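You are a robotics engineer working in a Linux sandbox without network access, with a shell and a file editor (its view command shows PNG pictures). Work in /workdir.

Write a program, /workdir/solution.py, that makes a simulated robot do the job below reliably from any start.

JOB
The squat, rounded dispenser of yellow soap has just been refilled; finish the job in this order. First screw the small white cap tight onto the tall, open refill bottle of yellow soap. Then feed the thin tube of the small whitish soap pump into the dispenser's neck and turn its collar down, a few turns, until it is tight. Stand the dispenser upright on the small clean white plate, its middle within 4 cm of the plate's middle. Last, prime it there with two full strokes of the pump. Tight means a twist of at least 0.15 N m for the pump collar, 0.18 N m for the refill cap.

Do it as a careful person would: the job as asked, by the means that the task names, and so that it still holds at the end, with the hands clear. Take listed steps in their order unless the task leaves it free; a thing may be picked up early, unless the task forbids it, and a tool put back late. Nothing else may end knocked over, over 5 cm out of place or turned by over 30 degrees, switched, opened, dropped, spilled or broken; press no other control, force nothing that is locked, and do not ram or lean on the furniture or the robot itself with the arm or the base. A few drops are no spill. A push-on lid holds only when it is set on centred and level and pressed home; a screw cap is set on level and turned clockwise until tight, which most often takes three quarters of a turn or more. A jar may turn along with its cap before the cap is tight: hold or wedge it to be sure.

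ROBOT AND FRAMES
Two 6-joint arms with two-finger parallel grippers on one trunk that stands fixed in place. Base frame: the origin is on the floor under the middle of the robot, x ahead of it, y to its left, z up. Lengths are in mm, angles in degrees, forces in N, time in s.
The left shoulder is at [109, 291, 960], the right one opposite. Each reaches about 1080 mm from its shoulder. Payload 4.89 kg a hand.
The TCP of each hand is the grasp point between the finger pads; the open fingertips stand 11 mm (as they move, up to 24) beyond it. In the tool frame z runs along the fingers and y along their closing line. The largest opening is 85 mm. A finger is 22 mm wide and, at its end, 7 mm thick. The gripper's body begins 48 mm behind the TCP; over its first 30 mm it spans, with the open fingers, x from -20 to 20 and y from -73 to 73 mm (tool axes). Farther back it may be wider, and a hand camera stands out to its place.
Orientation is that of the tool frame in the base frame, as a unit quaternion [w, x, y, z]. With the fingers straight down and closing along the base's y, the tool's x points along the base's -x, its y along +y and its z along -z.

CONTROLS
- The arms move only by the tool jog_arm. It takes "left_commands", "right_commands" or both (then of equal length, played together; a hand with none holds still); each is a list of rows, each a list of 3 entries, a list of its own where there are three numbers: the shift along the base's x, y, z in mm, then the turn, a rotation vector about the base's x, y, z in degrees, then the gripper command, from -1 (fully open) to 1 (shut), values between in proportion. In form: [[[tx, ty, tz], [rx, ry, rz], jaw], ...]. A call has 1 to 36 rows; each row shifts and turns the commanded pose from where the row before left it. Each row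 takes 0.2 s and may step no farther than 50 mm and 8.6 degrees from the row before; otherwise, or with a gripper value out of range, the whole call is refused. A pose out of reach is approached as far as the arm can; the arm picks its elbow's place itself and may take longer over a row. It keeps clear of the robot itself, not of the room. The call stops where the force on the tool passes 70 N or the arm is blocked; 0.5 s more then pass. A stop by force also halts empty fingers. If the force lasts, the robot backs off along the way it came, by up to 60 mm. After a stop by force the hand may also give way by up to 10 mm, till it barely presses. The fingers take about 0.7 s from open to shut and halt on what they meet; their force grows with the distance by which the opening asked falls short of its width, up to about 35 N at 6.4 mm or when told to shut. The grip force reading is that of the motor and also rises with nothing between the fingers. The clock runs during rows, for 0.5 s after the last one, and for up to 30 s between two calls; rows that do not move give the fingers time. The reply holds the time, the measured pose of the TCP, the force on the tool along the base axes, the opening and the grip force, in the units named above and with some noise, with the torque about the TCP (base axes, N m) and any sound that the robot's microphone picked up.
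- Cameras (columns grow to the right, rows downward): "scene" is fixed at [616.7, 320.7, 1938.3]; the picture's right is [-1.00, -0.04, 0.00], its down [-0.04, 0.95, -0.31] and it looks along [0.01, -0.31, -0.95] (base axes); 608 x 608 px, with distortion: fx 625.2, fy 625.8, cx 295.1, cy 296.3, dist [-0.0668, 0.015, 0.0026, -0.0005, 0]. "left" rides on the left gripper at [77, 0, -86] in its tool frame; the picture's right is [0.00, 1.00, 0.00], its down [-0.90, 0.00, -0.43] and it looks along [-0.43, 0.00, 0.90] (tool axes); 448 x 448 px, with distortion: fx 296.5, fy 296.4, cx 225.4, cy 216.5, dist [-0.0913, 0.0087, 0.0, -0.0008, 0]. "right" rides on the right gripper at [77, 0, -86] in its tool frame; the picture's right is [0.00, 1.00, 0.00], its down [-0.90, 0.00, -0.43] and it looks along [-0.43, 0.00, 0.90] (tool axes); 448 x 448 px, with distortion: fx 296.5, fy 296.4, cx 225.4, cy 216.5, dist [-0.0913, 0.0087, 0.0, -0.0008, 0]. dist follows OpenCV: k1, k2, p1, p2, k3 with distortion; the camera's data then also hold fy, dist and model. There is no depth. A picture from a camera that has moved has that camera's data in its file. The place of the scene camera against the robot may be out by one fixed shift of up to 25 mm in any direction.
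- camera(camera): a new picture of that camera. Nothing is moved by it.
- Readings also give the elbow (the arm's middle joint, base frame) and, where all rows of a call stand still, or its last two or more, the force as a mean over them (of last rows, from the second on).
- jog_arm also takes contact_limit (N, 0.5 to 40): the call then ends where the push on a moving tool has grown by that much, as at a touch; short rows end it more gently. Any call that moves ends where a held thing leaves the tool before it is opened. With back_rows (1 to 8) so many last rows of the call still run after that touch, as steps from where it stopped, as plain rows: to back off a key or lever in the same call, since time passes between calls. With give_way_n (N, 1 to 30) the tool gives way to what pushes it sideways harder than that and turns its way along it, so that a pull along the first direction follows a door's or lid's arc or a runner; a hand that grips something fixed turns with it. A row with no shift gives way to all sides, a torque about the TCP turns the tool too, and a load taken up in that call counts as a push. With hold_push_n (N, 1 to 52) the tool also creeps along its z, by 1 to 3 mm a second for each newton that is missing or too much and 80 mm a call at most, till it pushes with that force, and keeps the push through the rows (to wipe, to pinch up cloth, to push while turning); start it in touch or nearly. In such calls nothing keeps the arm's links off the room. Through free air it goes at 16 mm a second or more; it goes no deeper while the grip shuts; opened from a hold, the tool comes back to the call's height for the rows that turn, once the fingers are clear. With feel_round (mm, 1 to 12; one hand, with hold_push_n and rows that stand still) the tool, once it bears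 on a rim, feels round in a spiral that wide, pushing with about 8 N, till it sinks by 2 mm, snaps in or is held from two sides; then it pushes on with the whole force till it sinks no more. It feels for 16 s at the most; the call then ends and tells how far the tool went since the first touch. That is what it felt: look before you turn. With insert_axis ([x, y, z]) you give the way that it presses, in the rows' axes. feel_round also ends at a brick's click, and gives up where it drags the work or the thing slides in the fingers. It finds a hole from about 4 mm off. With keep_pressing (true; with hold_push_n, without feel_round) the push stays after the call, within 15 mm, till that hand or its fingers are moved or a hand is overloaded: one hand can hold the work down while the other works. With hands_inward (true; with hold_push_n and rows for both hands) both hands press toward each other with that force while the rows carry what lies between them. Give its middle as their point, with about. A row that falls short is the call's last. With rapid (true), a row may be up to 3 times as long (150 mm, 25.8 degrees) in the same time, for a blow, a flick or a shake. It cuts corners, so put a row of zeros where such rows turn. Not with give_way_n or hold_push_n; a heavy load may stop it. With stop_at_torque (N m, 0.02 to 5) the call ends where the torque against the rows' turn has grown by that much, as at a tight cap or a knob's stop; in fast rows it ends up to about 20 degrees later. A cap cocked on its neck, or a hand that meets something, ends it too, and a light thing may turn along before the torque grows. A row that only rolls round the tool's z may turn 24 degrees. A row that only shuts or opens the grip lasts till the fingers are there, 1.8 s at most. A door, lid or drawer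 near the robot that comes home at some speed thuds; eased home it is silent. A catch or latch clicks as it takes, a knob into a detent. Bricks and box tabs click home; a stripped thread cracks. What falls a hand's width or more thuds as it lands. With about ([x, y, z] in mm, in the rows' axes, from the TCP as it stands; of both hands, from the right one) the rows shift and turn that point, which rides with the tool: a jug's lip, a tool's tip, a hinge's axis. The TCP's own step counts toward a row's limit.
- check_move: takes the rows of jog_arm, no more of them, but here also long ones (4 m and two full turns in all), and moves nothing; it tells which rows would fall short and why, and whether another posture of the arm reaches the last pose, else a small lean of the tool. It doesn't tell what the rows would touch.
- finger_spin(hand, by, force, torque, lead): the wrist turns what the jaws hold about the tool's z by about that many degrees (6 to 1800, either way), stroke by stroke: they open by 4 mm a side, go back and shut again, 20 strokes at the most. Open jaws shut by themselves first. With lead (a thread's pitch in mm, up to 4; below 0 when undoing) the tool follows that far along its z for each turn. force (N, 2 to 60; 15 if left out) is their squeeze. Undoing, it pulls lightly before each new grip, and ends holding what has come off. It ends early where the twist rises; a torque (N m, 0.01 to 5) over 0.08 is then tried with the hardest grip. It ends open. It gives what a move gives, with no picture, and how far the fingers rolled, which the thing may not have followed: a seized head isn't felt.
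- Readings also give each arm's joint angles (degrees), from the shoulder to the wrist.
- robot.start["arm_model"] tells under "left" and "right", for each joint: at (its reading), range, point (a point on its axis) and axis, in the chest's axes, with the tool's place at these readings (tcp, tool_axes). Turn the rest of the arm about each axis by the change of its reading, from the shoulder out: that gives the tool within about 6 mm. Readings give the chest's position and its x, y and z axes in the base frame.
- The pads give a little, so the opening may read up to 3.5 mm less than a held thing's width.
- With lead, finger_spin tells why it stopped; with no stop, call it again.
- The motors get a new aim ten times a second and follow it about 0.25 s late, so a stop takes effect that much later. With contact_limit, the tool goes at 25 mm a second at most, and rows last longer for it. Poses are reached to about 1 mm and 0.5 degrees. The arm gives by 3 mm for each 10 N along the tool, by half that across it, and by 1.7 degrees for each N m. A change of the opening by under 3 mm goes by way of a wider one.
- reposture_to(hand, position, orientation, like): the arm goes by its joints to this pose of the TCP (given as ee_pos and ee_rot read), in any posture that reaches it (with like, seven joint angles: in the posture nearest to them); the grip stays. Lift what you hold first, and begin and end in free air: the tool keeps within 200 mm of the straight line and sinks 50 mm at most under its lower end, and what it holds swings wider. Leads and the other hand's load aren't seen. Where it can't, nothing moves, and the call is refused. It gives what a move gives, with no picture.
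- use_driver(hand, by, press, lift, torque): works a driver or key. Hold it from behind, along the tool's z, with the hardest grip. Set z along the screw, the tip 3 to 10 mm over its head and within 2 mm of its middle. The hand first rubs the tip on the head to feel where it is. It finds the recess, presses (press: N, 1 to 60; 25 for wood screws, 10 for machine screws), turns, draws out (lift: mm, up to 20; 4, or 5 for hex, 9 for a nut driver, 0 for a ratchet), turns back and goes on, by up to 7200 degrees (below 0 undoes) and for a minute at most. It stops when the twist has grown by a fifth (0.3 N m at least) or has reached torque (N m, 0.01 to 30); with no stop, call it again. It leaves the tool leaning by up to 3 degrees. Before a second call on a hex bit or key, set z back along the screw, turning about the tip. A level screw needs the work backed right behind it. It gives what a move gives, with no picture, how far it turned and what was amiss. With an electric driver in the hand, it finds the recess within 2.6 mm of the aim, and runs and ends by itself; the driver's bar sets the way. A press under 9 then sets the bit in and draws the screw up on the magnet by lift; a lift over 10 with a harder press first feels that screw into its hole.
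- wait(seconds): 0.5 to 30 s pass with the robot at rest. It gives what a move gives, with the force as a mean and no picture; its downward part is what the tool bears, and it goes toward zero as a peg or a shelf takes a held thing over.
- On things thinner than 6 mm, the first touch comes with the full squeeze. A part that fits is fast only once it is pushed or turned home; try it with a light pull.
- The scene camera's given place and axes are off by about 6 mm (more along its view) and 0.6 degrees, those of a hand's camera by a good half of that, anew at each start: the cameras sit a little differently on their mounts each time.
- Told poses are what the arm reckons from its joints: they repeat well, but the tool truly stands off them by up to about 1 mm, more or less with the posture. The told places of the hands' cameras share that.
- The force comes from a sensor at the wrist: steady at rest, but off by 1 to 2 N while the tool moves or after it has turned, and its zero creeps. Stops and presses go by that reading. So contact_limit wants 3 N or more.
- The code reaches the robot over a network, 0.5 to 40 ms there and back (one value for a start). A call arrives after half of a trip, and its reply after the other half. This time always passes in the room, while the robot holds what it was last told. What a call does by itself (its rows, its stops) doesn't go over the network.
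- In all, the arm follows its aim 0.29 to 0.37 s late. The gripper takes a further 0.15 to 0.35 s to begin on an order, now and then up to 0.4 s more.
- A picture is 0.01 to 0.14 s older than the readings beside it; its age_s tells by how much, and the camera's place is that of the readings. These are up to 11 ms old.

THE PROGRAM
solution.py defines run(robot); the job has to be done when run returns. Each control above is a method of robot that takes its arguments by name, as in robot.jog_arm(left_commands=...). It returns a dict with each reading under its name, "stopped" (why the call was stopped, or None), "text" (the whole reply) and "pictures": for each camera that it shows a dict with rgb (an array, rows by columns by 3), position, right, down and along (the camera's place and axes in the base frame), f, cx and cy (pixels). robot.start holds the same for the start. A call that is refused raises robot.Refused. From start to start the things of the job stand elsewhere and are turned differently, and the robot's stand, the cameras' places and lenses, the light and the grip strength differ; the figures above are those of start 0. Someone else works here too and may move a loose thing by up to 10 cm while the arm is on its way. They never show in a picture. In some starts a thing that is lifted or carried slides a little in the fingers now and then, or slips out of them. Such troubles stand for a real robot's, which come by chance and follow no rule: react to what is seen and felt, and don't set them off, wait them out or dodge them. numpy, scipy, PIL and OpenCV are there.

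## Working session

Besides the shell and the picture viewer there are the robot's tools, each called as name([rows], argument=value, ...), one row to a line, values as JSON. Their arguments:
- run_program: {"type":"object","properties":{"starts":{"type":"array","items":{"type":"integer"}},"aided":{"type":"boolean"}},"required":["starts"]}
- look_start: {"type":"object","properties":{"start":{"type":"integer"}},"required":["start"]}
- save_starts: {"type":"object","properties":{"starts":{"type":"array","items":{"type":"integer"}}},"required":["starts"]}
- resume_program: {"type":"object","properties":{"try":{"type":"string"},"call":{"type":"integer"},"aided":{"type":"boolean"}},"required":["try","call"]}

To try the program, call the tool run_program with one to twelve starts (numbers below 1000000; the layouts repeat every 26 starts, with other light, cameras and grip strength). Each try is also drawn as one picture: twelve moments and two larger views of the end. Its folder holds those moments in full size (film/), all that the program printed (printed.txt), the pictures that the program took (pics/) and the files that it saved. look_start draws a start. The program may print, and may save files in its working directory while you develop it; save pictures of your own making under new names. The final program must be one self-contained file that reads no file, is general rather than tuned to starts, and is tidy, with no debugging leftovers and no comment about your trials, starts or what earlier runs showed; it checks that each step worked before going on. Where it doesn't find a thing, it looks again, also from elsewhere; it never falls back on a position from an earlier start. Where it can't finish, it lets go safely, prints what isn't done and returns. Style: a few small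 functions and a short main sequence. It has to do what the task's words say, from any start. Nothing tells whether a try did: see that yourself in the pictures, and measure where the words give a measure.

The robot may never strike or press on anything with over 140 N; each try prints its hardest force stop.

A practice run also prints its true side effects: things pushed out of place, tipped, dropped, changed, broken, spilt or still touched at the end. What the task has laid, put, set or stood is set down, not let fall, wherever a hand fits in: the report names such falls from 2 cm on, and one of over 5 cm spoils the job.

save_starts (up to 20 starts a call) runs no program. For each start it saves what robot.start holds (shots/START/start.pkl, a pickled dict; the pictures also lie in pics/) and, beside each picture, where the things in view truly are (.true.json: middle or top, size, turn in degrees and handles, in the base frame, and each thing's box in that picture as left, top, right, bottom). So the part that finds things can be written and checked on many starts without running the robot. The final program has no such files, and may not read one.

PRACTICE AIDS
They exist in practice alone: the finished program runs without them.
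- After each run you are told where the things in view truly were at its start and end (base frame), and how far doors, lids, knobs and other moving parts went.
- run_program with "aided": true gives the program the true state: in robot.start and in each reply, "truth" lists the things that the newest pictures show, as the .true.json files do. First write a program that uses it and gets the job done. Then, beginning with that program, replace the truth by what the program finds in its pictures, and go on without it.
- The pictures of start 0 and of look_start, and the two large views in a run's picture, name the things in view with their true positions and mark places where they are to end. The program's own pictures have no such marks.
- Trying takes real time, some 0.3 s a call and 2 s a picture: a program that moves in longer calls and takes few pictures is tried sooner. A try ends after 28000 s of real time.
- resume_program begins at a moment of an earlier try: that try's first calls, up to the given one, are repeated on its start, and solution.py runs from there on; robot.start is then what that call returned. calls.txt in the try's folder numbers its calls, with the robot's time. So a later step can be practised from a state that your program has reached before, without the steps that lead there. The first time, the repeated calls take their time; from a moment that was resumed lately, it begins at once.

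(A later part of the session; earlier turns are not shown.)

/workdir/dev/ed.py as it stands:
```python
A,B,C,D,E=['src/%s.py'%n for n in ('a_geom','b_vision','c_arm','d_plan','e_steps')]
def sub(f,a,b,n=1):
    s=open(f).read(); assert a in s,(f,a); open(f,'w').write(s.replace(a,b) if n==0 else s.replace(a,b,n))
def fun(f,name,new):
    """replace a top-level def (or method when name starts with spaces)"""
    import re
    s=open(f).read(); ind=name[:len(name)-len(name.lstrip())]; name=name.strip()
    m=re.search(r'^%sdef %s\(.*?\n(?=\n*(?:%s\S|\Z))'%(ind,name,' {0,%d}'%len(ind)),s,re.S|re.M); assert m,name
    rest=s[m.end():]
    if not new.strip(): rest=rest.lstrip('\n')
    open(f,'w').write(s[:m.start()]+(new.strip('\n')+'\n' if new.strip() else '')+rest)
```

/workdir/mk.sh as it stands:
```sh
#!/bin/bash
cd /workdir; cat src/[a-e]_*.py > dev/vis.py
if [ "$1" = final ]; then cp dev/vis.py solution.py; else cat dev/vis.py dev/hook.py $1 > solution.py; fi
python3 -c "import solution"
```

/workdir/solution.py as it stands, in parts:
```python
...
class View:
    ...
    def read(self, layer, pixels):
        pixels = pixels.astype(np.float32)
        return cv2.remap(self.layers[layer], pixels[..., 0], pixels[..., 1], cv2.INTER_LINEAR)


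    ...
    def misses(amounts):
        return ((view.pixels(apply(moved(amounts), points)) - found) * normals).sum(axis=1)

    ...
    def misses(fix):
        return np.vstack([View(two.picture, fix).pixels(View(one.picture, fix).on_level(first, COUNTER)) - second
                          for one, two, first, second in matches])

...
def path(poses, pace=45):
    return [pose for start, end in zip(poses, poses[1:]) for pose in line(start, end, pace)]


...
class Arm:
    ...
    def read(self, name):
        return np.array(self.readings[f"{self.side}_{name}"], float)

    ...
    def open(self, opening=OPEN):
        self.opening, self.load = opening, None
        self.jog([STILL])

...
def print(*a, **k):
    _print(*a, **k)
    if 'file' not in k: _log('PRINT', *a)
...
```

```bash
cd /workdir && cat src/e_steps.py
```

```text
# ---------------------------------------------------------------- looking

def look_down(cell, arm, point, height):
    """A view from about straight above a point, the fingers this high over it."""
    other, arm.opening = cell.other(arm), OPEN
    obstacles = np.vstack([cell.obstacles(), other.zone(other.pose if other.load else other.rest)])
    poses = [(lean / 5, aim(point, heading, lean, height) @ shift(-(70 + lean) * X))
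             for lean, heading in product((0, 20, 40), range(0, 360, 20))]
    travel(cell, arm, choose([(cost + strain(arm, pose) + len(line(arm.pose, pose)) / 4, pose) for cost, pose in poses],
                             lambda pose: cell.room(arm, [pose], obstacles), "look from above"))
    return cell.view(arm)


def look_at_mouth(cell, arm, vessel):
    """Tell whether a vessel's mouth shows open, and if so take its place from that."""
    pose = cell.things[vessel]
    seen = find_mouth(look_down(cell, arm, apply(pose, SHAPES[vessel].top * Z), 60), vessel, pose)
    cell.things[vessel] = pose if seen is None else seen
    return seen is not None


def look_at_fallen_cap(cell, pose):
    """The pose that a close look gives for a cap that seems to have fallen over; None if it was something else."""
    if 0 < pose[0, 3] - cell.edge < 350:
        with suppress(Trouble):
            view = look_down(cell, cell.nearest(at(pose)), at(pose), 240)
            seen = find(view, "cap", {**cell.things, "cap": pose})
            if seen is not None and not differ("cap", seen, pose, 30) and best_fit(view, "cap", [seen])[1] > 0.87:
                return seen
    return None


def locate(cell, view, names):
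    """Bring the places of these things up to date. Gives the names of those that the view shows."""
    seen = set()
    for name in sorted(names, key=lambda each: each == "cap"):
        pose = find(view, name, cell.things)
        if name == "cap" and pose is not None and pose[2, 2] < 0.9:
            pose = look_at_fallen_cap(cell, pose)
        if pose is not None:
            seen.add(name)
            cell.things[name] = pose
    return seen


def search(cell, *names):
    """Look at all loose things with the scene camera, and with the hand cameras for those of these that it misses."""
    clear_hands(cell)
    used = [CLOSURES[vessel].part for vessel in cell.mounted]
    missing = set(names) - locate(cell, cell.view(), [name for name in SHAPES if name not in used])
    spots = [at(cell.things[name]) for name in missing if name in cell.things]
    spots += [np.array([cell.edge + x, y, COUNTER]) for x, y in product((90, 260), (-130, -380, 130, 380))]
    for spot in spots:
        if missing:
            with suppress(Trouble):
                missing -= locate(cell, look_down(cell, cell.nearest(spot), spot, 260), missing)
    clear_hands(cell)
    if missing:
        raise Trouble(f"cannot find the {' and the '.join(missing)}")


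def confirm(cell, view, name, tolerance):
    """Make sure that a thing is still about where it was. Gives its pose as it is seen now.

    A place that has been doubted before, and at which the thing was then found anew, is not doubted again.
    """
    known = cell.things[name]
    pose, quality = best_fit(view, name, [known])
    if quality > 0.62 and not differ(name, pose, known, tolerance):
        return pose
    if name in cell.doubted and not differ(name, cell.doubted[name], known, 4):
        return known
    cell.doubted[name] = known
    raise Trouble(f"the {name} may have been moved")


def watch(cell):
    """Make sure that nothing in the scene camera's sight has been moved."""
    view = cell.view()
    for name, pose in cell.things.items():
        pixels = view.pixels(apply(pose, outline(view, SHAPES[name], pose)[0]))
        if all(arm.load != name for arm in cell.arms) and view.read("clear", pixels[None]).mean() > 0.7:
            confirm(cell, view, name, 15)


def showing_poses(cell, arm, near):
    """Tool poses near this one, first those with bare counter below the held part and, for the camera, behind it."""
    other, load = cell.other(arm), placed(arm.hold, SHAPES[arm.load].spheres)
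    obstacles = np.vstack([cell.obstacles(), other.zone(other.pose)])

    def cost(pose):
        eye, tip = np.append(apply(pose, CAMERA), 0), min(placed(pose, load), key=lambda sphere: sphere[2])
        behind = eye + np.outer(COUNTER + np.arange(0, 121, 40) - eye[2], tip - eye) / min(tip[2] - eye[2], -1)
        below = beads((*tip[:2], COUNTER), tip[:3], tip[3], 6)
        backdrop = max(20 - gap(behind, cell.obstacles()), abs(behind[0, 0] - cell.edge - 130) - 110)
        ground = max(-gap(below, obstacles), cell.edge + 70 - tip[0])
        return np.clip([backdrop, ground], -15, 40).sum() + norm(at(pose) - at(near)) / 4

    poses = [shift((x, y, 0)) @ near for x, y in product(range(-80, 81, 40), repeat=2)]
    return [pose for pose in sorted(poses, key=cost) if cell.room(arm, [pose], obstacles, load=load) > 4] or [near]


def inspect_load(cell, arm, near):
    """Hold a cap or pump near a tool pose and see how it lies in the fingers. Faint sightings count if two agree."""
    finder, faint = find_held_cap if arm.load == "cap" else find_held_pump, []
    for pose in showing_poses(cell, arm, near)[:6:2]:
        travel(cell, arm, pose)
        seen, quality = finder(View(cell.view(arm).picture, arm.camera_fix), arm.pose @ arm.hold)
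        if quality < 0.5:
            continue
        if quality > 0.9 or not all(differ(arm.load, seen, arm.pose @ hold, 4) for hold in faint):
            arm.note_hold(seen)
            return
        faint.append(inv(arm.pose) @ seen)


# ---------------------------------------------------------------- handling

def take(cell, arm, name, grip):
    """Go near a thing, looking on the way whether it is still there, and grip it."""
    above, before, _ = approach(grip)
    arm.opening = gape(name)
    travel(cell, arm, above)
    watch(cell)
    arm.move(before, pace=30)
    seen = confirm(cell, cell.view(arm), name, 12)
    if name not in CLOSURES:
        cell.things[name], grip = seen, seen @ inv(cell.things[name]) @ grip
    arm.move(grip @ shift(-70 * Z), grip, pace=12)
    arm.close(name, cell.things[name])
    cell.things[name] = arm.pose @ arm.hold


def pick_up(cell, arm, name, grip):
    take(cell, arm, name, grip)
    del cell.things[name]
    arm.source = grip
    arm.move(arm.pose @ BACK, pace=20)


def lay_down(cell, arm, grip):
    """Lay the held part on the counter: at this tool pose or, if there is no way there, right below the hand."""
    arm.source = None
    try:
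        travel(cell, arm, shift(50 * Z) @ grip)
    finally:
        if arm.load:
            arm.lower((arm.pose - grip)[2, 3])


def follow(cell, arm, steps):
    """Carry a vessel through tool poses. If they lead onto the plate, look at its rim and again over its middle.

    If the dispenser hangs too low for the rim, or the plate has been moved, the hand ends short of the plate.
    """
    foot, plate = rings((0, 32, 19)), at(cell.things["plate"])
    over = [norm(apply(step @ arm.hold, foot) - plate, axis=1).min() < 114 for step in steps]
    if over[0] or not over[-1]:
        arm.move(*thinned(steps))
        return
    rim = over.index(True)
    for leg in (steps[:rim], steps[rim:rim + 5], steps[rim + 5:-1] + steps[-1:]):
        arm.move(*thinned(leg))
        try:
            watch(cell)
            if leg[-1] is not steps[-1] and soap_level(cell.view(arm), arm.pose @ arm.hold) < 65:
                raise Trouble("the dispenser has slid down in the fingers")
        except Trouble:
            arm.move(steps[rim - 1], pace=10)
            raise


def carry(cell, name, arm, way):
    """Bring a vessel along a planned way, low over the counter, and set it down gently."""
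    lift = (way[1] - way[0])[2, 3]
    take(cell, arm, name, way[0])
    try:
        arm.move(shift(lift * Z) @ arm.pose, pace=5)
        follow(cell, arm, path(way[1:4], 6))
    finally:
        arm.lower(lift + 14, 5)
        cell.things[name] = set_down(arm.pose @ arm.hold, cell.things[name])
    search(cell, name)


def free_places(cell, vessel):
    """Other poses on the counter for a vessel, the nearest first."""
    yaws = [0] if SHAPES[vessel].round else range(-90, 90, 30)
    moves = product(range(-200, 201, 40), range(-280, 281, 40), yaws)
    for x, y, yaw in sorted(moves, key=lambda move: norm(np.multiply(move, (1, 1, 0.5))))[1:]:
        pose = shift((x, y, 0)) @ cell.things[vessel] @ turn(yaw * Z)
        if pose[0, 3] > cell.edge + 70 and gap(cell.bulk(vessel, pose), cell.obstacles(vessel)) > AMPLE:
            yield pose


def make_room(cell, planner, vessel, *arguments):
    """A planner's plan for a vessel, which is first moved a little if there is no room where it stands."""
    if plan := possible(planner, cell, vessel, *arguments):
        return plan
    for target in free_places(cell, vessel):
        moved = copy(cell)
        moved.things, moved.margin = {**cell.things, vessel: target}, 6
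        if way := possible(planner, moved, vessel, *arguments) and possible(plan_carry, cell, vessel, [target], LOW):
            cell.homes.setdefault(vessel, cell.things[vessel])
            carry(cell, vessel, *way)
            break
    return planner(cell, vessel, *arguments)


def feel_in(arm, closure, seat):
    """Lower the held cap or pump toward its seat on a neck, feeling round at a touch. Tells whether it got there."""
    def height():
        return (arm.pose @ arm.hold - seat)[2, 3]

    touched = arm.move(*(shift(z * Z) @ seat @ inv(arm.hold) for z in (28, -6)), pace=4.5, contact_limit=4)
    first = height()
    if not touched or first > closure.depth + 25:
        return False
    for radius in (0, 3, 6, 9):
        if radius:
            arm.jog([STILL] * 3, hold_push_n=5, feel_round=radius, insert_axis=[0, 0, -1])
        if height() < closure.depth - (1.5 if first - height() > 4.5 else 6):
            return True
    return False


def seat_part(cell, arm, vessel):
    """Set the held cap or pump over the vessel's neck, or else draw it off again. Tells whether it sits."""
    closure, seated = CLOSURES[vessel], False
    seat = shift(at(cell.things[vessel]) + (SHAPES[vessel].top - closure.depth) * Z)
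    seat = seat @ turn(bearing((arm.pose @ arm.hold)[:3, 0]) * Z)
    hover = seat @ shift(closure.hover) @ inv(arm.hold)
    cell.mounted[vessel], cell.turned = inv(cell.things[vessel]) @ seat, 0
    try:
        arm.move(hover, pace=20)
        seated = feel_in(arm, closure, seat)
    finally:
        if arm.load and not seated:
            del cell.mounted[vessel]
            arm.move(shift(((hover - arm.pose)[2, 3] + 15) * Z) @ arm.pose, pace=10)
    return seated


def set_on(cell, plan, vessel):
    """Pick up the vessel's cap or pump and leave it sitting on the neck."""
    arm, closure = plan.worker, CLOSURES[vessel]
    pick_up(cell, arm, closure.part, plan.pick)
    for _ in range(3):
        inspect_load(cell, arm, shift(closure.hover[2] * Z) @ plan.put)
        if seat_part(cell, arm, vessel):
            arm.release(45)
            return
    raise Trouble(f"the {closure.part} does not go over the neck")


def snug(arm):
    """Turn the held part on in small steps until the twist at rest shows that it is tight."""
    name = arm.load
    arm.open(arm.opening + 6)
    slack, twists = arm.read("moment")[2], []
    arm.close(name, arm.pose)
    while len(twists) < 18 and max(twists, default=0) < 0.38:
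        arm.jog([[0, 0, 0, 0, 0, -2]] + [STILL] * 2)
        twists.append(arm.read("moment")[2] - slack)
    return twists[-1] >= 0.38 or min(twists[-5:]) > 0.21


def screw(cell, arm, vessel):
    """Turn the part that sits on a held vessel clockwise, stroke by stroke, until it is tight."""
    part, seat = CLOSURES[vessel].part, cell.things[vessel] @ cell.mounted[vessel]
    clear, easy = SHAPES[part].top + 6, arm.easy_heading(at(seat))
    heading = easy + 90 if SHAPES[part].round else easy + 150 - (easy + 150 - bearing(seat[:3, 0])) % 180
    arm.opening = gape(part)
    travel(cell, arm, aim(at(seat), heading, 0, 28 + clear))
    for _ in range(7):
        arm.move(aim(at(seat), heading, 0, 28 - min(cell.turned / 360, 2) * PITCH), pace=15)
        arm.close(part, arm.pose)
        wrist = arm.read("joint angles")[-1]
        tight = arm.roll(easy - 90 - heading, 12, hold_push_n=4, stop_at_torque=0.3) and snug(arm)
        stroke = abs(arm.read("joint angles")[-1] - wrist)
        if tight and cell.turned + stroke < 250:
            arm.roll(stroke + 10, 12)
            raise Trouble(f"the {part} binds before it has gone down its thread")
        cell.turned, heading = cell.turned + stroke, heading - stroke
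        cell.mounted[vessel] = cell.mounted[vessel] @ turn(-stroke * Z)
        arm.release(clear)
        if tight:
            return
        if heading < easy - 20:
            arm.roll(180)
            heading += 180
    raise Trouble(f"the {part} turns without getting tight")


def transfer(cell, name, arm, pick, put):
    pick_up(cell, arm, name, pick)
    lay_down(cell, arm, put)
    cell.things[name] = put @ arm.hold
    search(cell, name)


def right_cap(cell):
    """Turn the cap over until its open end is down."""
    for _ in range(5):
        if cell.things["cap"][2, 2] > 0.9:
            return
        transfer(cell, "cap", *plan_transfer(cell, "cap", quarter_turns(cell.things["cap"], cell.homes["cap"])))
    raise Trouble("the cap does not stay upright")


def ready_part(cell, vessel):
    """Find a vessel's cap or pump. If it has fallen over or into an awkward spot, put it as it first lay."""
    name = CLOSURES[vessel].part
    search(cell, name)
    if name == "cap":
        right_cap(cell)
    pose, home = cell.things[name], cell.homes[name]
    if differ(name, pose, home, 20) and not possible(plan_either_way, cell, vessel):
        if plan := possible(plan_transfer, cell, name, ways_home(name, pose, home)):
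            transfer(cell, name, *plan)


def close_vessel(cell, vessel):
    search(cell, vessel)
    if vessel in cell.mounted and look_at_mouth(cell, cell.nearest(at(cell.things[vessel])), vessel):
        del cell.mounted[vessel]
    if vessel not in cell.mounted:
        ready_part(cell, vessel)
    plan = make_room(cell, plan_either_way, vessel)
    take(cell, plan.holder, vessel, plan.hold)
    if vessel not in cell.mounted:
        look_at_mouth(cell, plan.worker, vessel)
        set_on(cell, plan, vessel)
    screw(cell, plan.worker, vessel)


def stroke_pump(arm, top):
    """Press the pump's head from this tool pose down to its stop and let it come up again."""
    arm.move(shift(5 * Z) @ top, pace=5)
    idle = arm.read("ft_force")[2]
    arm.move(shift(-18 * Z) @ top, pace=4)
    depth = 18
    while arm.read("ft_force")[2] - idle < 18 and depth < 28:
        arm.jog([[0, 0, -2, 0, 0, 0]] + [STILL] * 2)
        depth += 2
    full = (top - arm.pose)[2, 3] > 10 and arm.read("ft_force")[2] - idle > 15
    arm.jog([[0, 0, (depth + 6) / 6, 0, 0, 0]] * 6 + [STILL] * 3)
    if not full:
        raise Trouble("the pump did not make a full stroke")


def clear_hands(cell):
    """Lay back what is in the air, let go of whatever is held, and take both arms back."""
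    for arm in sorted(cell.arms, key=lambda each: each.load in CLOSURES):
        if arm.load and arm.source is not None:
            lay_down(cell, arm, arm.source)
        if arm.load:
            arm.release()
        if norm(at(arm.pose) - at(arm.rest)) > 5:
            travel(cell, arm, arm.rest)


# ---------------------------------------------------------------- the job

def calibrate(cell):
    """Correct the hand cameras by the counter's grain, then the scene camera by what they see of it."""
    scene, points, pixels = cell.view(), [], []
    for arm in cell.arms:
        centre, views = np.array([680, 200, COUNTER + 270]) * arm.mirror, []
        for side, roll in ((55, 70), (-55, 70), (-55, -70), (55, -70)) * arm.mirror[1:2]:
            travel(cell, arm, aim(centre + side * Y, arm.easy_heading(centre) + roll))
            views.append(cell.view(arm))
        travel(cell, arm, arm.rest)
        arm.camera_fix = mount_fix(views, centre)
        for view in (View(view.picture, arm.camera_fix, view.cover) for view in views):
            near, far = grain_matches(view, scene, centre)
            points.append(view.on_level(near, COUNTER))
            pixels.append(far)
    points, pixels = np.vstack(points), np.vstack(pixels)
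    cell.scene_fix = solve_fix(lambda fix: View(scene.picture, fix).pixels(points) - pixels, 8, 0.25)


def map_counter(cell):
    """Find the counter's front edge, the things of the job and whatever else stands behind them."""
    view = cell.view()
    cell.edge = find_edge(view)
    search(cell, "bottle", "dispenser", "cap", "pump", "plate")
    cell.homes = {"cap": set_down(cell.things["cap"], shift(COUNTER * Z)), "pump": cell.things["pump"]}
    known = np.vstack([cell.obstacles() + (0, 0, 0, 18), [*at(cell.things["plate"]), 100]])
    cell.clutter = find_clutter(view, known, cell.edge)


def cap_bottle(cell):
    close_vessel(cell, "bottle")


def return_bottle(cell):
    if "bottle" in cell.homes:
        search(cell, "bottle")
        carry(cell, "bottle", *plan_carry(cell, "bottle", [cell.homes["bottle"]], LOW))


def fit_pump(cell):
    close_vessel(cell, "dispenser")


def stand_on_plate(cell):
    def off_middle():
        return norm(at(cell.things["dispenser"] - cell.things["plate"])[:2]) > 30

    search(cell, "dispenser", "plate")
    if off_middle():
        targets = [cell.things["plate"] @ shift(6 * Z) @ turn(yaw * Z) for yaw in range(0, 360, 20)]
        carry(cell, "dispenser", *make_room(cell, plan_carry, "dispenser", targets, HIGH))
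    if off_middle():
        raise Trouble("the dispenser is not in the middle of the plate")
    cell.things["dispenser"][2, 3] = COUNTER + 6


def prime(cell):
    stand_on_plate(cell)
    arm, before, over = plan_press(cell)
    arm.opening = OPEN
    travel(cell, arm, before)
    confirm(cell, cell.view(arm), "dispenser", 12)
    arm.opening = 0
    arm.move(over, pace=15)
    if not arm.lower(28, 3):
        raise Trouble("the pump's head was not felt")
    top = arm.pose
    while cell.strokes < 2:
        stroke_pump(arm, top)
        cell.strokes += 1
    arm.move(shift(20 * Z) @ arm.pose @ BACK)


STEPS = ((calibrate, "align the cameras"),
         (map_counter, "find the things"),
         (cap_bottle, "screw the cap onto the refill bottle"),
         (fit_pump, "screw the pump into the dispenser"),
         (stand_on_plate, "stand the dispenser on the plate"),
         (prime, "prime the pump with two strokes"),
         (return_bottle, "leave the refill bottle in its place"),
         (stand_on_plate, "leave the dispenser on the plate"))


def attempt(cell, step, tries=7):
    """Do a step, beginning with free hands, and anew after trouble. Tells whether it worked."""
    for _ in range(tries):
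        try:
            clear_hands(cell)
            step(cell)
            return True
        except (Trouble, cell.robot.Refused) as trouble:
            print(f"{step.__name__}: {trouble}")
    return False


def run(robot):
    cell = Cell(robot)
    for index, (step, _) in enumerate(STEPS):
        if not attempt(cell, step):
            attempt(cell, clear_hands)
            print("Not done: " + "; ".join(words for _, words in STEPS[index:]))
            return
```

```bash
cd /workdir && ./mk.sh final && wc -l solution.py && awk 'length>120' solution.py; grep -n -i -E "truth|debug|pickle|open\(|trial|start [0-9]" solution.py; python3 -m pyflakes solution.py 2>&1 | head; python3 - <<'E'
import ast,re
s=open('solution.py').read(); t=ast.parse(s)
names=[n.name for n in ast.walk(t) if isinstance(n,(ast.FunctionDef,ast.ClassDef))]
for n in t.body:
    if isinstance(n,ast.Assign):
        for x in ast.walk(n.targets[0]):
            if isinstance(x,ast.Name): names.append(x.id)
    if isinstance(n,(ast.Import,ast.ImportFrom)):
        names+= [a.asname or a.name for a in n.names]
print([n for n in names if len(re.findall(r'\b'+n+r'\b',s))<2])
E
cp -r src dev/src_030; ls; ls runs 2>/dev/null | tail -5
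```

```text
1311 solution.py
262:        amounts = least_squares(lambda trial: np.append(misses(trial) * weights, trial), amounts,
589:    def open(self, opening=OPEN):
607:        self.open(gape(self.load))
1105:    arm.open(arm.opening + 6)
python3.13: No module named pyflakes
['run']
dev
mk.sh
pics
runs
shots
solution.py
src
start0
tr.sh
v
030_start3007
030_start3014
030_start3023
030_start3025
030_start3028
```

```bash
cd /workdir && python3 - <<'E'
import sys; sys.path.insert(0,'dev')
from ed import *
sub(B, "lambda trial: np.append(misses(trial) * weights, trial)", "lambda each: np.append(misses(each) * weights, each)")
E
./mk.sh final; cp solution.py dev/final_031.py
```

```text
(no output)
```

run_program(starts=[4000,4001,4002,4003,4004,4005,4006,4007,4008,4009,4010,4011])

```text
start 4000: the program ran to its end; ended at 377 s after 206 calls; force stops 0; side effects: none; picture: runs/031_start4000/film.png
truly, at the start (base frame, mm): soap refill bottle middle [738.0, -147.0, 993.0], turned -159.0 degrees; soap dispenser middle [572.0, 203.0, 965.0], turned 174.0 degrees; side plate top [886.0, 42.0, 906.0], turned -174.0 degrees; soap pump middle [653.0, 301.0, 912.0], slid to -0.0 (shut 0.0, open 11.0)
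truly, at the end (base frame, mm): soap refill bottle middle [738.0, -151.0, 993.0], turned -164.0 degrees; soap dispenser middle [887.0, 40.0, 972.0], turned -179.0 degrees; side plate top [886.0, 42.0, 906.0], turned -174.0 degrees; soap pump middle [886.0, 45.0, 1062.0], slid to -0.0 (shut 0.0, open 11.0)
truly, parts that move: soap pump slides from 0 (shut) to 11 (open) mm: -0 at the start, -0 to 11 on the way, -0 at the end; dishwasher program dial turns from 0 (shut) to 240 (open) degrees: 0 at the start, 0 to 0 on the way, 0 at the end; dishwasher power button slides from 0 (shut) to 2 (open) mm: -0 at the start, -0 to -0 on the way, -0 at the end; dishwasher start button slides from 0 (shut) to 2 (open) mm: -0 at the start, -0 to -0 on the way, -0 at the end; kitchen scale tare button slides from 0 (shut) to 2 (open) mm: -0 at the start, -0 to -0 on the way, -0 at the end; dial turns from 0 (shut) to 355 (open) degrees: 0 at the start, 0 to 0 on the way, 0 at the end; kettle switch turns from 0 (shut) to 14 (open) degrees: 0 at the start, 0 to 0 on the way, 0 at the end
fit_pump: the pump has slipped

start 4001: the program ran to its end; ended at 362 s after 194 calls; force stops 0; side effects: none; picture: runs/031_start4001/film.png
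truly, at the start (base frame, mm): soap refill bottle middle [761.0, -233.0, 993.0], turned -59.0 degrees; soap dispenser middle [736.0, -88.0, 965.0], turned -74.0 degrees; side plate top [890.0, -20.0, 906.0], turned -90.0 degrees; soap pump middle [653.0, 251.0, 912.0], slid to -0.0 (shut 0.0, open 11.0); refill cap middle [680.0, -350.0, 909.0], turned -90.0 degrees
truly, at the end (base frame, mm): soap refill bottle middle [760.0, -233.0, 993.0], turned -62.0 degrees; soap dispenser middle [888.0, -20.0, 972.0], turned 160.0 degrees; soap pump middle [890.0, -14.0, 1062.0], slid to -0.0 (shut 0.0, open 11.0)
truly, parts that move: soap pump slides from 0 (shut) to 11 (open) mm: -0 at the start, -0 to 11 on the way, -0 at the end; dishwasher program dial turns from 0 (shut) to 240 (open) degrees: 0 at the start, 0 to 0 on the way, 0 at the end; dishwasher power button slides from 0 (shut) to 2 (open) mm: -0 at the start, -0 to -0 on the way, -0 at the end; kitchen scale tare button slides from 0 (shut) to 2 (open) mm: -0 at the start, -0 to -0 on the way, -0 at the end; dial turns from 0 (shut) to 355 (open) degrees: 0 at the start, 0 to 0 on the way, 0 at the end; kettle lid turns from 0 (shut) to 82 (open) degrees: -0 at the start, -0 to -0 on the way, -0 at the end; kettle switch turns from 0 (shut) to 14 (open) degrees: 0 at the start, 0 to 0 on the way, 0 at the end

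start 4002: the program ran to its end; ended at 340 s after 192 calls; force stops 0; side effects: none; picture: runs/031_start4002/film.png
truly, at the start (base frame, mm): soap refill bottle middle [636.0, -135.0, 993.0], turned 60.0 degrees; soap dispenser middle [614.0, 206.0, 965.0], turned 146.0 degrees; side plate top [877.0, 63.0, 906.0], turned -15.0 degrees; soap pump middle [653.0, 301.0, 912.0], slid to -0.0 (shut 0.0, open 11.0)
truly, at the end (base frame, mm): soap refill bottle middle [636.0, -135.0, 993.0], turned 59.0 degrees; soap dispenser middle [878.0, 63.0, 972.0], turned 180.0 degrees; side plate top [877.0, 63.0, 906.0], turned -15.0 degrees; soap pump middle [877.0, 68.0, 1062.0], slid to -0.0 (shut 0.0, open 11.0); refill cap middle [636.0, -135.0, 1079.0], turned -170.0 degrees
truly, parts that move: soap pump slides from 0 (shut) to 11 (open) mm: -0 at the start, -0 to 11 on the way, -0 at the end; dishwasher program dial turns from 0 (shut) to 240 (open) degrees: 0 at the start, 0 to 0 on the way, 0 at the end; dishwasher power button slides from 0 (shut) to 2 (open) mm: -0 at the start, -0 to -0 on the way, -0 at the end; dishwasher start button slides from 0 (shut) to 2 (open) mm: -0 at the start, -0 to -0 on the way, -0 at the end; kitchen scale tare button slides from 0 (shut) to 2 (open) mm: -0 at the start, -0 to -0 on the way, -0 at the end; kettle switch turns from 0 (shut) to 14 (open) degrees: 0 at the start, 0 to 0 on the way, 0 at the end

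start 4003: the program ran to its end; ended at 187 s after 103 calls; force stops 0; side effects: none; picture: runs/031_start4003/film.png
truly, at the start (base frame, mm): soap refill bottle middle [685.0, -11.0, 993.0], turned 66.0 degrees; soap dispenser middle [566.0, 255.0, 965.0], turned -1.0 degrees; side plate top [893.0, 56.0, 906.0], turned 88.0 degrees; soap pump middle [653.0, 301.0, 912.0], slid to -0.0 (shut 0.0, open 11.0); refill cap middle [680.0, -300.0, 909.0], turned -90.0 degrees
truly, at the end (base frame, mm): soap refill bottle middle [685.0, -10.0, 993.0], turned 67.0 degrees; soap dispenser middle [566.0, 255.0, 965.0], turned -1.0 degrees; side plate top [893.0, 56.0, 906.0], turned 88.0 degrees; soap pump middle [653.0, 301.0, 912.0], slid to -0.0 (shut 0.0, open 11.0)
truly, parts that move: soap pump slides from 0 (shut) to 11 (open) mm: -0 at the start, -0 to -0 on the way, -0 at the end; dishwasher program dial turns from 0 (shut) to 240 (open) degrees: 0 at the start, 0 to 0 on the way, 0 at the end; dishwasher power button slides from 0 (shut) to 2 (open) mm: -0 at the start, -0 to -0 on the way, -0 at the end; dishwasher start button slides from 0 (shut) to 2 (open) mm: -0 at the start, -0 to -0 on the way, -0 at the end; kitchen scale tare button slides from 0 (shut) to 2 (open) mm: -0 at the start, -0 to -0 on the way, -0 at the end; kettle switch turns from 0 (shut) to 14 (open) degrees: 0 at the start, 0 to 0 on the way, 0 at the end
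cap_bottle: the fingers did not close on the cap
cap_bottle: there is no room to get at the cap
cap_bottle: there is no room to get at the cap
cap_bottle: there is no room to get at the cap
cap_bottle: there is no room to get at the cap
cap_bottle: there is no room to get at the cap
cap_bottle: there is no room to get at the cap
Not done: screw the cap onto the refill bottle; screw the pump into the dispenser; stand the dispenser on the plate; prime the pump with two strokes; leave the refill bottle in its place; leave the dispenser on the plate

start 4004: the program ran to its end; ended at 341 s after 188 calls; force stops 0; side effects: none; picture: runs/031_start4004/film.png
truly, at the start (base frame, mm): soap refill bottle middle [658.0, 108.0, 993.0], turned -138.0 degrees; soap dispenser middle [708.0, 256.0, 965.0], turned 139.0 degrees; side plate top [940.0, 80.0, 906.0], turned -90.0 degrees; soap pump middle [703.0, 351.0, 912.0], slid to -0.0 (shut 0.0, open 11.0)
truly, at the end (base frame, mm): soap refill bottle middle [658.0, 108.0, 993.0], turned -138.0 degrees; soap dispenser middle [936.0, 80.0, 972.0], turned 38.0 degrees; side plate top [940.0, 80.0, 906.0], turned -90.0 degrees; soap pump middle [934.0, 85.0, 1062.0], slid to -0.0 (shut 0.0, open 11.0)
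truly, parts that move: soap pump slides from 0 (shut) to 11 (open) mm: -0 at the start, -0 to 11 on the way, -0 at the end; dishwasher program dial turns from 0 (shut) to 240 (open) degrees: 0 at the start, 0 to 0 on the way, 0 at the end; dishwasher power button slides from 0 (shut) to 2 (open) mm: -0 at the start, -0 to -0 on the way, -0 at the end; dishwasher start button slides from 0 (shut) to 2 (open) mm: -0 at the start, -0 to -0 on the way, -0 at the end; kitchen scale tare button slides from 0 (shut) to 2 (open) mm: -0 at the start, -0 to -0 on the way, -0 at the end; top right drawer unit drawer slides from 0 (shut) to 575 (open) mm: 0 at the start, 0 to 0 on the way, 0 at the end; kettle switch turns from 0 (shut) to 14 (open) degrees: 0 at the start, 0 to 0 on the way, 0 at the end; dial turns from 0 (shut) to 355 (open) degrees: 0 at the start, 0 to 0 on the way, 0 at the end

start 4005: the program ran to its end; ended at 359 s after 201 calls; force stops 0; side effects: none; picture: runs/031_start4005/film.png
truly, at the start (base frame, mm): soap refill bottle middle [709.0, -61.0, 993.0], turned 40.0 degrees; soap dispenser middle [716.0, 92.0, 965.0], turned -39.0 degrees; side plate top [927.0, 40.0, 906.0], turned -177.0 degrees; soap pump middle [703.0, 301.0, 912.0], slid to -0.0 (shut 0.0, open 11.0); pump collar middle [785.0, 308.0, 914.0], turned -89.0 degrees
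truly, at the end (base frame, mm): soap refill bottle middle [709.0, -62.0, 993.0], turned 40.0 degrees; soap dispenser middle [923.0, 39.0, 972.0], turned 0.0 degrees; side plate top [927.0, 40.0, 906.0], turned -177.0 degrees; soap pump middle [921.0, 44.0, 1062.0], slid to -0.0 (shut 0.0, open 11.0)
truly, parts that move: soap pump slides from 0 (shut) to 11 (open) mm: -0 at the start, -0 to 11 on the way, -0 at the end; dishwasher program dial turns from 0 (shut) to 240 (open) degrees: 0 at the start, 0 to 0 on the way, 0 at the end; dishwasher power button slides from 0 (shut) to 2 (open) mm: -0 at the start, -0 to -0 on the way, -0 at the end; dishwasher start button slides from 0 (shut) to 2 (open) mm: -0 at the start, -0 to -0 on the way, -0 at the end; kitchen scale tare button slides from 0 (shut) to 2 (open) mm: -0 at the start, -0 to -0 on the way, -0 at the end; top right drawer unit drawer slides from 0 (shut) to 575 (open) mm: 0 at the start, 0 to 0 on the way, 0 at the end; kettle switch turns from 0 (shut) to 14 (open) degrees: 0 at the start, 0 to 0 on the way, 0 at the end; second right drawer unit drawer slides from 0 (shut) to 575 (open) mm: 0 at the start, 0 to 0 on the way, 0 at the end
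stand_on_plate: the dispenser has slid down in the fingers

start 4006: the program ran to its end; ended at 303 s after 169 calls; force stops 0; side effects: none; picture: runs/031_start4006/film.png
truly, at the start (base frame, mm): soap refill bottle middle [687.0, -54.0, 993.0], turned 71.0 degrees; soap dispenser middle [602.0, 101.0, 965.0], turned -178.0 degrees; side plate top [890.0, 80.0, 906.0], turned -90.0 degrees; soap pump middle [653.0, 351.0, 912.0], slid to -0.0 (shut 0.0, open 11.0); refill cap middle [680.0, -250.0, 909.0], turned -90.0 degrees; kitchen scale tare button middle [829.0, -355.0, 919.0], slid to -0.0 (shut 0.0, open 2.0)
truly, at the end (base frame, mm): soap refill bottle middle [687.0, -53.0, 993.0], turned 71.0 degrees; soap dispenser middle [889.0, 81.0, 972.0], turned -179.0 degrees; side plate top [890.0, 80.0, 906.0], turned -90.0 degrees; soap pump middle [888.0, 86.0, 1062.0], slid to -0.0 (shut 0.0, open 11.0)
truly, parts that move: soap pump slides from 0 (shut) to 11 (open) mm: -0 at the start, -0 to 11 on the way, -0 at the end; kitchen scale tare button slides from 0 (shut) to 2 (open) mm: -0 at the start, -0 to -0 on the way, -0 at the end; dishwasher program dial turns from 0 (shut) to 240 (open) degrees: 0 at the start, 0 to 0 on the way, 0 at the end; dishwasher power button slides from 0 (shut) to 2 (open) mm: -0 at the start, -0 to -0 on the way, -0 at the end; kettle switch turns from 0 (shut) to 14 (open) degrees: 0 at the start, 0 to 0 on the way, 0 at the end; top right drawer unit drawer slides from 0 (shut) to 575 (open) mm: 0 at the start, 0 to 0 on the way, 0 at the end; dial turns from 0 (shut) to 355 (open) degrees: 0 at the start, 0 to 0 on the way, 0 at the end

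start 4007: the program ran to its end; ended at 315 s after 174 calls; force stops 0; side effects: none; picture: runs/031_start4007/film.png
truly, at the start (base frame, mm): soap refill bottle middle [619.0, -219.0, 993.0], turned 34.0 degrees; soap dispenser middle [498.0, 33.0, 965.0], turned -91.0 degrees; side plate top [840.0, 30.0, 906.0], turned -90.0 degrees; soap pump middle [603.0, 301.0, 912.0], slid to -0.0 (shut 0.0, open 11.0); pump collar middle [685.0, 308.0, 914.0], turned -89.0 degrees; refill cap middle [630.0, -300.0, 909.0], turned -90.0 degrees
truly, at the end (base frame, mm): soap refill bottle middle [619.0, -219.0, 993.0], turned 34.0 degrees; soap dispenser middle [842.0, 28.0, 972.0], turned -39.0 degrees; side plate top [840.0, 30.0, 906.0], turned -90.0 degrees; soap pump middle [837.0, 26.0, 1062.0], slid to -0.0 (shut 0.0, open 11.0); refill cap middle [619.0, -219.0, 1079.0], turned 150.0 degrees
truly, parts that move: soap pump slides from 0 (shut) to 11 (open) mm: -0 at the start, -0 to 11 on the way, -0 at the end; dishwasher program dial turns from 0 (shut) to 240 (open) degrees: 0 at the start, 0 to 0 on the way, 0 at the end; top right drawer unit drawer slides from 0 (shut) to 575 (open) mm: 0 at the start, 0 to 0 on the way, 0 at the end; kettle switch turns from 0 (shut) to 14 (open) degrees: 0 at the start, 0 to 0 on the way, 0 at the end; kitchen scale tare button slides from 0 (shut) to 2 (open) mm: -0 at the start, -0 to -0 on the way, -0 at the end

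start 4008: the program ran to its end; ended at 328 s after 172 calls; force stops 0; side effects: none; picture: runs/031_start4008/film.png
truly, at the start (base frame, mm): soap refill bottle middle [594.0, -354.0, 993.0], turned -113.0 degrees; soap dispenser middle [715.0, 126.0, 965.0], turned 29.0 degrees; side plate top [890.0, 30.0, 906.0], turned -90.0 degrees; soap pump middle [653.0, 301.0, 912.0], slid to -0.0 (shut 0.0, open 11.0); refill cap middle [680.0, -300.0, 909.0], turned -90.0 degrees
truly, at the end (base frame, mm): soap refill bottle middle [594.0, -353.0, 993.0], turned -118.0 degrees; soap dispenser middle [891.0, 30.0, 972.0], turned 19.0 degrees; side plate top [890.0, 30.0, 906.0], turned -90.0 degrees; soap pump middle [888.0, 34.0, 1062.0], slid to -0.0 (shut 0.0, open 11.0); refill cap middle [594.0, -353.0, 1079.0], turned -60.0 degrees
truly, parts that move: soap pump slides from 0 (shut) to 11 (open) mm: -0 at the start, -0 to 11 on the way, -0 at the end; dishwasher program dial turns from 0 (shut) to 240 (open) degrees: 0 at the start, 0 to 0 on the way, 0 at the end; kitchen scale tare button slides from 0 (shut) to 2 (open) mm: -0 at the start, -0 to -0 on the way, -0 at the end; top right drawer unit drawer slides from 0 (shut) to 575 (open) mm: 0 at the start, 0 to 0 on the way, 0 at the end; kettle switch turns from 0 (shut) to 14 (open) degrees: 0 at the start, 0 to 0 on the way, 0 at the end; second right drawer unit drawer slides from 0 (shut) to 575 (open) mm: 0 at the start, 0 to 0 on the way, 0 at the end; kettle lid turns from 0 (shut) to 82 (open) degrees: -0 at the start, -0 to -0 on the way, -0 at the end

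start 4009: the program ran to its end; ended at 359 s after 197 calls; force stops 0; side effects: none; picture: runs/031_start4009/film.png
truly, at the start (base frame, mm): soap refill bottle middle [656.0, -174.0, 993.0], turned -9.0 degrees; soap dispenser middle [707.0, -23.0, 965.0], turned -17.0 degrees; side plate top [890.0, 80.0, 906.0], turned -90.0 degrees; soap pump middle [653.0, 351.0, 912.0], slid to -0.0 (shut 0.0, open 11.0); pump collar middle [735.0, 358.0, 914.0], turned -89.0 degrees; refill cap middle [680.0, -250.0, 909.0], turned -90.0 degrees
truly, at the end (base frame, mm): soap refill bottle middle [655.0, -177.0, 993.0], turned -9.0 degrees; soap dispenser middle [886.0, 79.0, 972.0], turned 0.0 degrees; side plate top [890.0, 80.0, 906.0], turned -90.0 degrees; soap pump middle [883.0, 84.0, 1062.0], slid to -0.0 (shut 0.0, open 11.0); refill cap middle [655.0, -177.0, 1079.0], turned 78.0 degrees
truly, parts that move: soap pump slides from 0 (shut) to 11 (open) mm: -0 at the start, -0 to 11 on the way, -0 at the end; dishwasher program dial turns from 0 (shut) to 240 (open) degrees: 0 at the start, 0 to 0 on the way, 0 at the end; dishwasher start button slides from 0 (shut) to 2 (open) mm: -0 at the start, -0 to -0 on the way, -0 at the end; kitchen scale tare button slides from 0 (shut) to 2 (open) mm: -0 at the start, -0 to -0 on the way, -0 at the end; top right drawer unit drawer slides from 0 (shut) to 575 (open) mm: 0 at the start, 0 to 0 on the way, 0 at the end; kettle switch turns from 0 (shut) to 14 (open) degrees: 0 at the start, 0 to 0 on the way, 0 at the end; kettle lid turns from 0 (shut) to 82 (open) degrees: -0 at the start, -0 to -0 on the way, -0 at the end; dial turns from 0 (shut) to 355 (open) degrees: 0 at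 the start, 0 to 0 on the way, 0 at the end
stand_on_plate: the dispenser has slid down in the fingers

start 4010: the program ran to its end; ended at 417 s after 227 calls; force stops 0; side effects: none; picture: runs/031_start4010/film.png
truly, at the start (base frame, mm): soap refill bottle middle [695.0, -40.0, 993.0], turned -46.0 degrees; soap dispenser middle [674.0, 270.0, 965.0], turned 167.0 degrees; side plate top [862.0, 113.0, 906.0], turned 0.0 degrees; soap pump middle [653.0, 351.0, 912.0], slid to -0.0 (shut 0.0, open 11.0)
truly, at the end (base frame, mm): soap refill bottle middle [691.0, -41.0, 993.0], turned -56.0 degrees; soap dispenser middle [862.0, 113.0, 972.0], turned 179.0 degrees; side plate top [862.0, 113.0, 906.0], turned 0.0 degrees; soap pump middle [860.0, 118.0, 1062.0], slid to -0.0 (shut 0.0, open 11.0)
truly, parts that move: soap pump slides from 0 (shut) to 11 (open) mm: -0 at the start, -0 to 11 on the way, -0 at the end; dishwasher program dial turns from 0 (shut) to 240 (open) degrees: 0 at the start, 0 to 0 on the way, 0 at the end; dishwasher power button slides from 0 (shut) to 2 (open) mm: -0 at the start, -0 to -0 on the way, -0 at the end; dishwasher start button slides from 0 (shut) to 2 (open) mm: -0 at the start, -0 to -0 on the way, -0 at the end; kitchen scale tare button slides from 0 (shut) to 2 (open) mm: -0 at the start, -0 to -0 on the way, -0 at the end; top right drawer unit drawer slides from 0 (shut) to 575 (open) mm: 0 at the start, 0 to 0 on the way, 0 at the end; kettle switch turns from 0 (shut) to 14 (open) degrees: 0 at the start, 0 to 0 on the way, 0 at the end

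start 4011: the program ran to its end; ended at 370 s after 201 calls; force stops 0; side effects: none; picture: runs/031_start4011/film.png
truly, at the start (base frame, mm): soap refill bottle middle [663.0, -65.0, 993.0], turned 67.0 degrees; soap dispenser middle [725.0, 177.0, 965.0], turned 167.0 degrees; side plate top [890.0, 30.0, 906.0], turned -90.0 degrees; soap pump middle [653.0, 301.0, 912.0], slid to -0.0 (shut 0.0, open 11.0); pump collar middle [735.0, 308.0, 914.0], turned -89.0 degrees
truly, at the end (base frame, mm): soap refill bottle middle [663.0, -65.0, 993.0], turned 66.0 degrees; soap dispenser middle [890.0, 30.0, 972.0], turned -179.0 degrees; side plate top [890.0, 30.0, 906.0], turned -90.0 degrees; soap pump middle [887.0, 34.0, 1062.0], slid to -0.0 (shut 0.0, open 11.0)
truly, parts that move: soap pump slides from 0 (shut) to 11 (open) mm: -0 at the start, -0 to 11 on the way, -0 at the end; dishwasher program dial turns from 0 (shut) to 240 (open) degrees: 0 at the start, 0 to 0 on the way, 0 at the end; dishwasher power button slides from 0 (shut) to 2 (open) mm: -0 at the start, -0 to -0 on the way, -0 at the end; dishwasher start button slides from 0 (shut) to 2 (open) mm: -0 at the start, -0 to -0 on the way, -0 at the end; kitchen scale tare button slides from 0 (shut) to 2 (open) mm: -0 at the start, -0 to -0 on the way, -0 at the end; kettle switch turns from 0 (shut) to 14 (open) degrees: 0 at the start, 0 to 0 on the way, 0 at the end
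stand_on_plate: the dispenser has slid down in the fingers
```

View /workdir/runs/031_start4003/film.png

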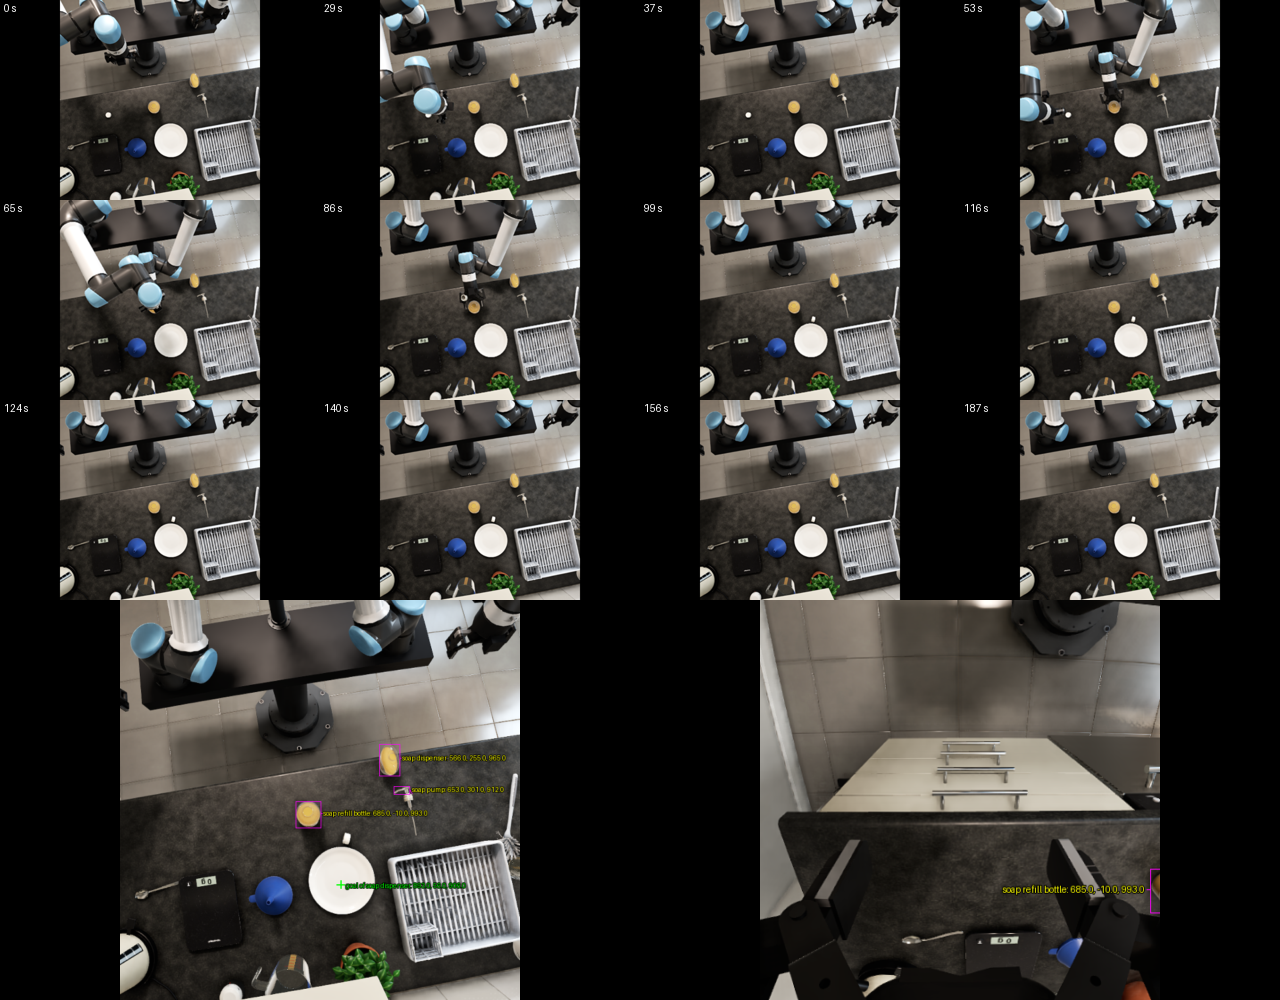

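```bash
cd /workdir/runs/031_start4003 && ls . pics | head -120; cut -c1-150 calls.txt | sed -n 20,70p; cat ../../dev/pv.py
```

```text
.:
calls.txt
film
film.png
pics
printed.txt
solution.py

pics:
000_left.json
000_left.png
000_right.json
000_right.png
000_scene.json
000_scene.png
003_scene.json
003_scene.png
005_left.json
005_left.png
007_left.json
007_left.png
010_left.json
010_left.png
012_left.json
012_left.png
016_right.json
016_right.png
018_right.json
018_right.png
021_right.json
021_right.png
023_right.json
023_right.png
025_scene.json
025_scene.png
026_scene.json
026_scene.png
027_scene.json
027_scene.png
028_scene.json
028_scene.png
030_scene.json
030_scene.png
032_left.json
032_left.png
037_right.json
037_right.png
040_scene.json
040_scene.png
042_right.json
042_right.png
048_right.json
048_right.png
068_scene.json
068_scene.png
070_right.json
070_right.png
073_scene.json
073_scene.png
075_left.json
075_left.png
078_scene.json
078_scene.png
080_left.json
080_left.png
083_scene.json
083_scene.png
085_left.json
085_left.png
088_scene.json
088_scene.png
090_left.json
090_left.png
093_scene.json
093_scene.png
095_left.json
095_left.png
098_scene.json
098_scene.png
100_left.json
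100_left.png
103_scene.json
103_scene.png
105_left.json
105_left.png
107_scene.json
107_scene.png
109_left.json
109_left.png
111_scene.json
111_scene.png
113_left.json
113_left.png
115_scene.json
115_scene.png
117_left.json
117_left.png
119_scene.json
119_scene.png
121_left.json
121_left.png
20 30.3 s camera
21 33.3 s jog_arm
22 34.4 s camera
23 34.5 s camera
24 36.6 s camera
25 36.8 s camera
26 40.4 s jog_arm
27 40.4 s camera
28 42.3 s jog_arm
29 42.3 s camera
30 44.8 s jog_arm
31 46.8 s jog_arm
32 50.3 s jog_arm
33 50.3 s camera
34 53.0 s jog_arm
35 53.0 s camera
36 54.9 s jog_arm
37 54.9 s camera
38 57.4 s jog_arm
39 59.2 s jog_arm
40 61.2 s jog_arm
41 63.4 s jog_arm
42 63.4 s camera
43 65.3 s jog_arm
44 67.6 s jog_arm
45 69.0 s jog_arm
46 70.6 s jog_arm
47 74.3 s jog_arm
48 75.7 s jog_arm
49 77.1 s jog_arm
50 78.5 s jog_arm
51 80.7 s jog_arm
52 84.7 s jog_arm
53 86.1 s jog_arm
54 88.3 s jog_arm
55 92.0 s jog_arm
56 92.0 s camera
57 95.6 s jog_arm
58 95.6 s camera
59 99.1 s jog_arm
60 99.1 s camera
61 103.6 s jog_arm
62 103.6 s camera
63 107.3 s jog_arm
64 108.1 s camera
65 111.9 s jog_arm
66 111.9 s camera
67 115.6 s jog_arm
68 115.6 s camera
69 119.5 s jog_arm
70 119.5 s camera
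import sys; sys.path.insert(0,'dev')
import pickle, glob, vis, ov
from vis import *
np.set_printoptions(precision=1,suppress=True,linewidth=200)
NAMES = {'bottle': 'soap refill bottle', 'dispenser': 'soap dispenser', 'cap': 'refill cap', 'pump': 'soap pump', 'plate': 'side plate'}
def logs(pat):
    for d in sorted(glob.glob('runs/'+pat)):
        try: L=pickle.load(open(d+'/log.pkl','rb'))
        except FileNotFoundError: continue
        for i,e in enumerate(L): e['id']=d[5:].replace('start','')+':%d'%i; yield e
def view(e):
    cover=np.vstack([Arm(None,None,h).spheres(a['pose'],a['opening']) for h,a in e['arms'].items()])
    return View(e['pic'],e['scene_fix'] if e['cam']=='scene' else e['arms'][e['cam']]['fix'],cover)
def tpose(e,name):
    t=e['truth'].get(NAMES[name])
    if not t: return None
    if name=='pump':
        z=-np.array(t['axis']); z/=norm(z); h=np.array(t['handles'][0]); x=np.array(t['centre'])-h; x-=z*(x@z); x/=norm(x)
        P=shift(h-44*z); P[:3,:3]=np.c_[x,np.cross(z,x),z]; return P
    if name=='plate': return shift([*t.get('top',t.get('centre'))[:2],900])
    return shift([*t['centre'][:2],t['foot_top_z'][0]])@turn(t['yaw']*Z*(name=='dispenser'))
def full(e,extra=()):
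    v=view(e); im=np.array(e['pic']['rgb'])[:,:,::-1].copy()
    cs=cv2.findContours((v.layers['clear']<1).astype(np.uint8),cv2.RETR_LIST,cv2.CHAIN_APPROX_NONE)[0]; cv2.drawContours(im,cs,-1,(0,0,255),1)
    T=list(e['things'].items())+[(a['load'],a['pose']@a['hold']) for a in e['arms'].values() if a['load'] and a['load'] not in e['things']]+list(extra)
    for n,p in T:
        if (at(p)-at(v.pose))@v.pose[:3,2]<30: continue
        pts,_=outline(v,SHAPES[n],p)
        if len(pts):
            for q in v.pixels(apply(p,pts))[::2]: cv2.circle(im,(int(round(q[0])),int(round(q[1]))),0,(0,255,0),-1)
    if e['cam']=='scene':
        for q in (v.pixels(e['clutter'][:,:3]) if len(e['clutter']) else []): cv2.circle(im,(int(q[0]),int(q[1])),2,(255,0,255),-1)
    im=cv2.resize(im,(448,448),interpolation=cv2.INTER_AREA)
    cv2.putText(im,e['id']+' '+e['cam']+' '+'>'.join(e['where'].split('>')[-2:]),(3,14),0,.5,(255,255,0),1); return im
if __name__=='__main__':
    import re
    E=[e for e in logs(sys.argv[1]) if re.search(sys.argv[2],e['id']+' '+e['where']+' ')]
    E=eval('E[%s]'%(sys.argv[3] if len(sys.argv)>3 else ':12')); ov.save([full(e) for e in E],min(4,len(E)))
```

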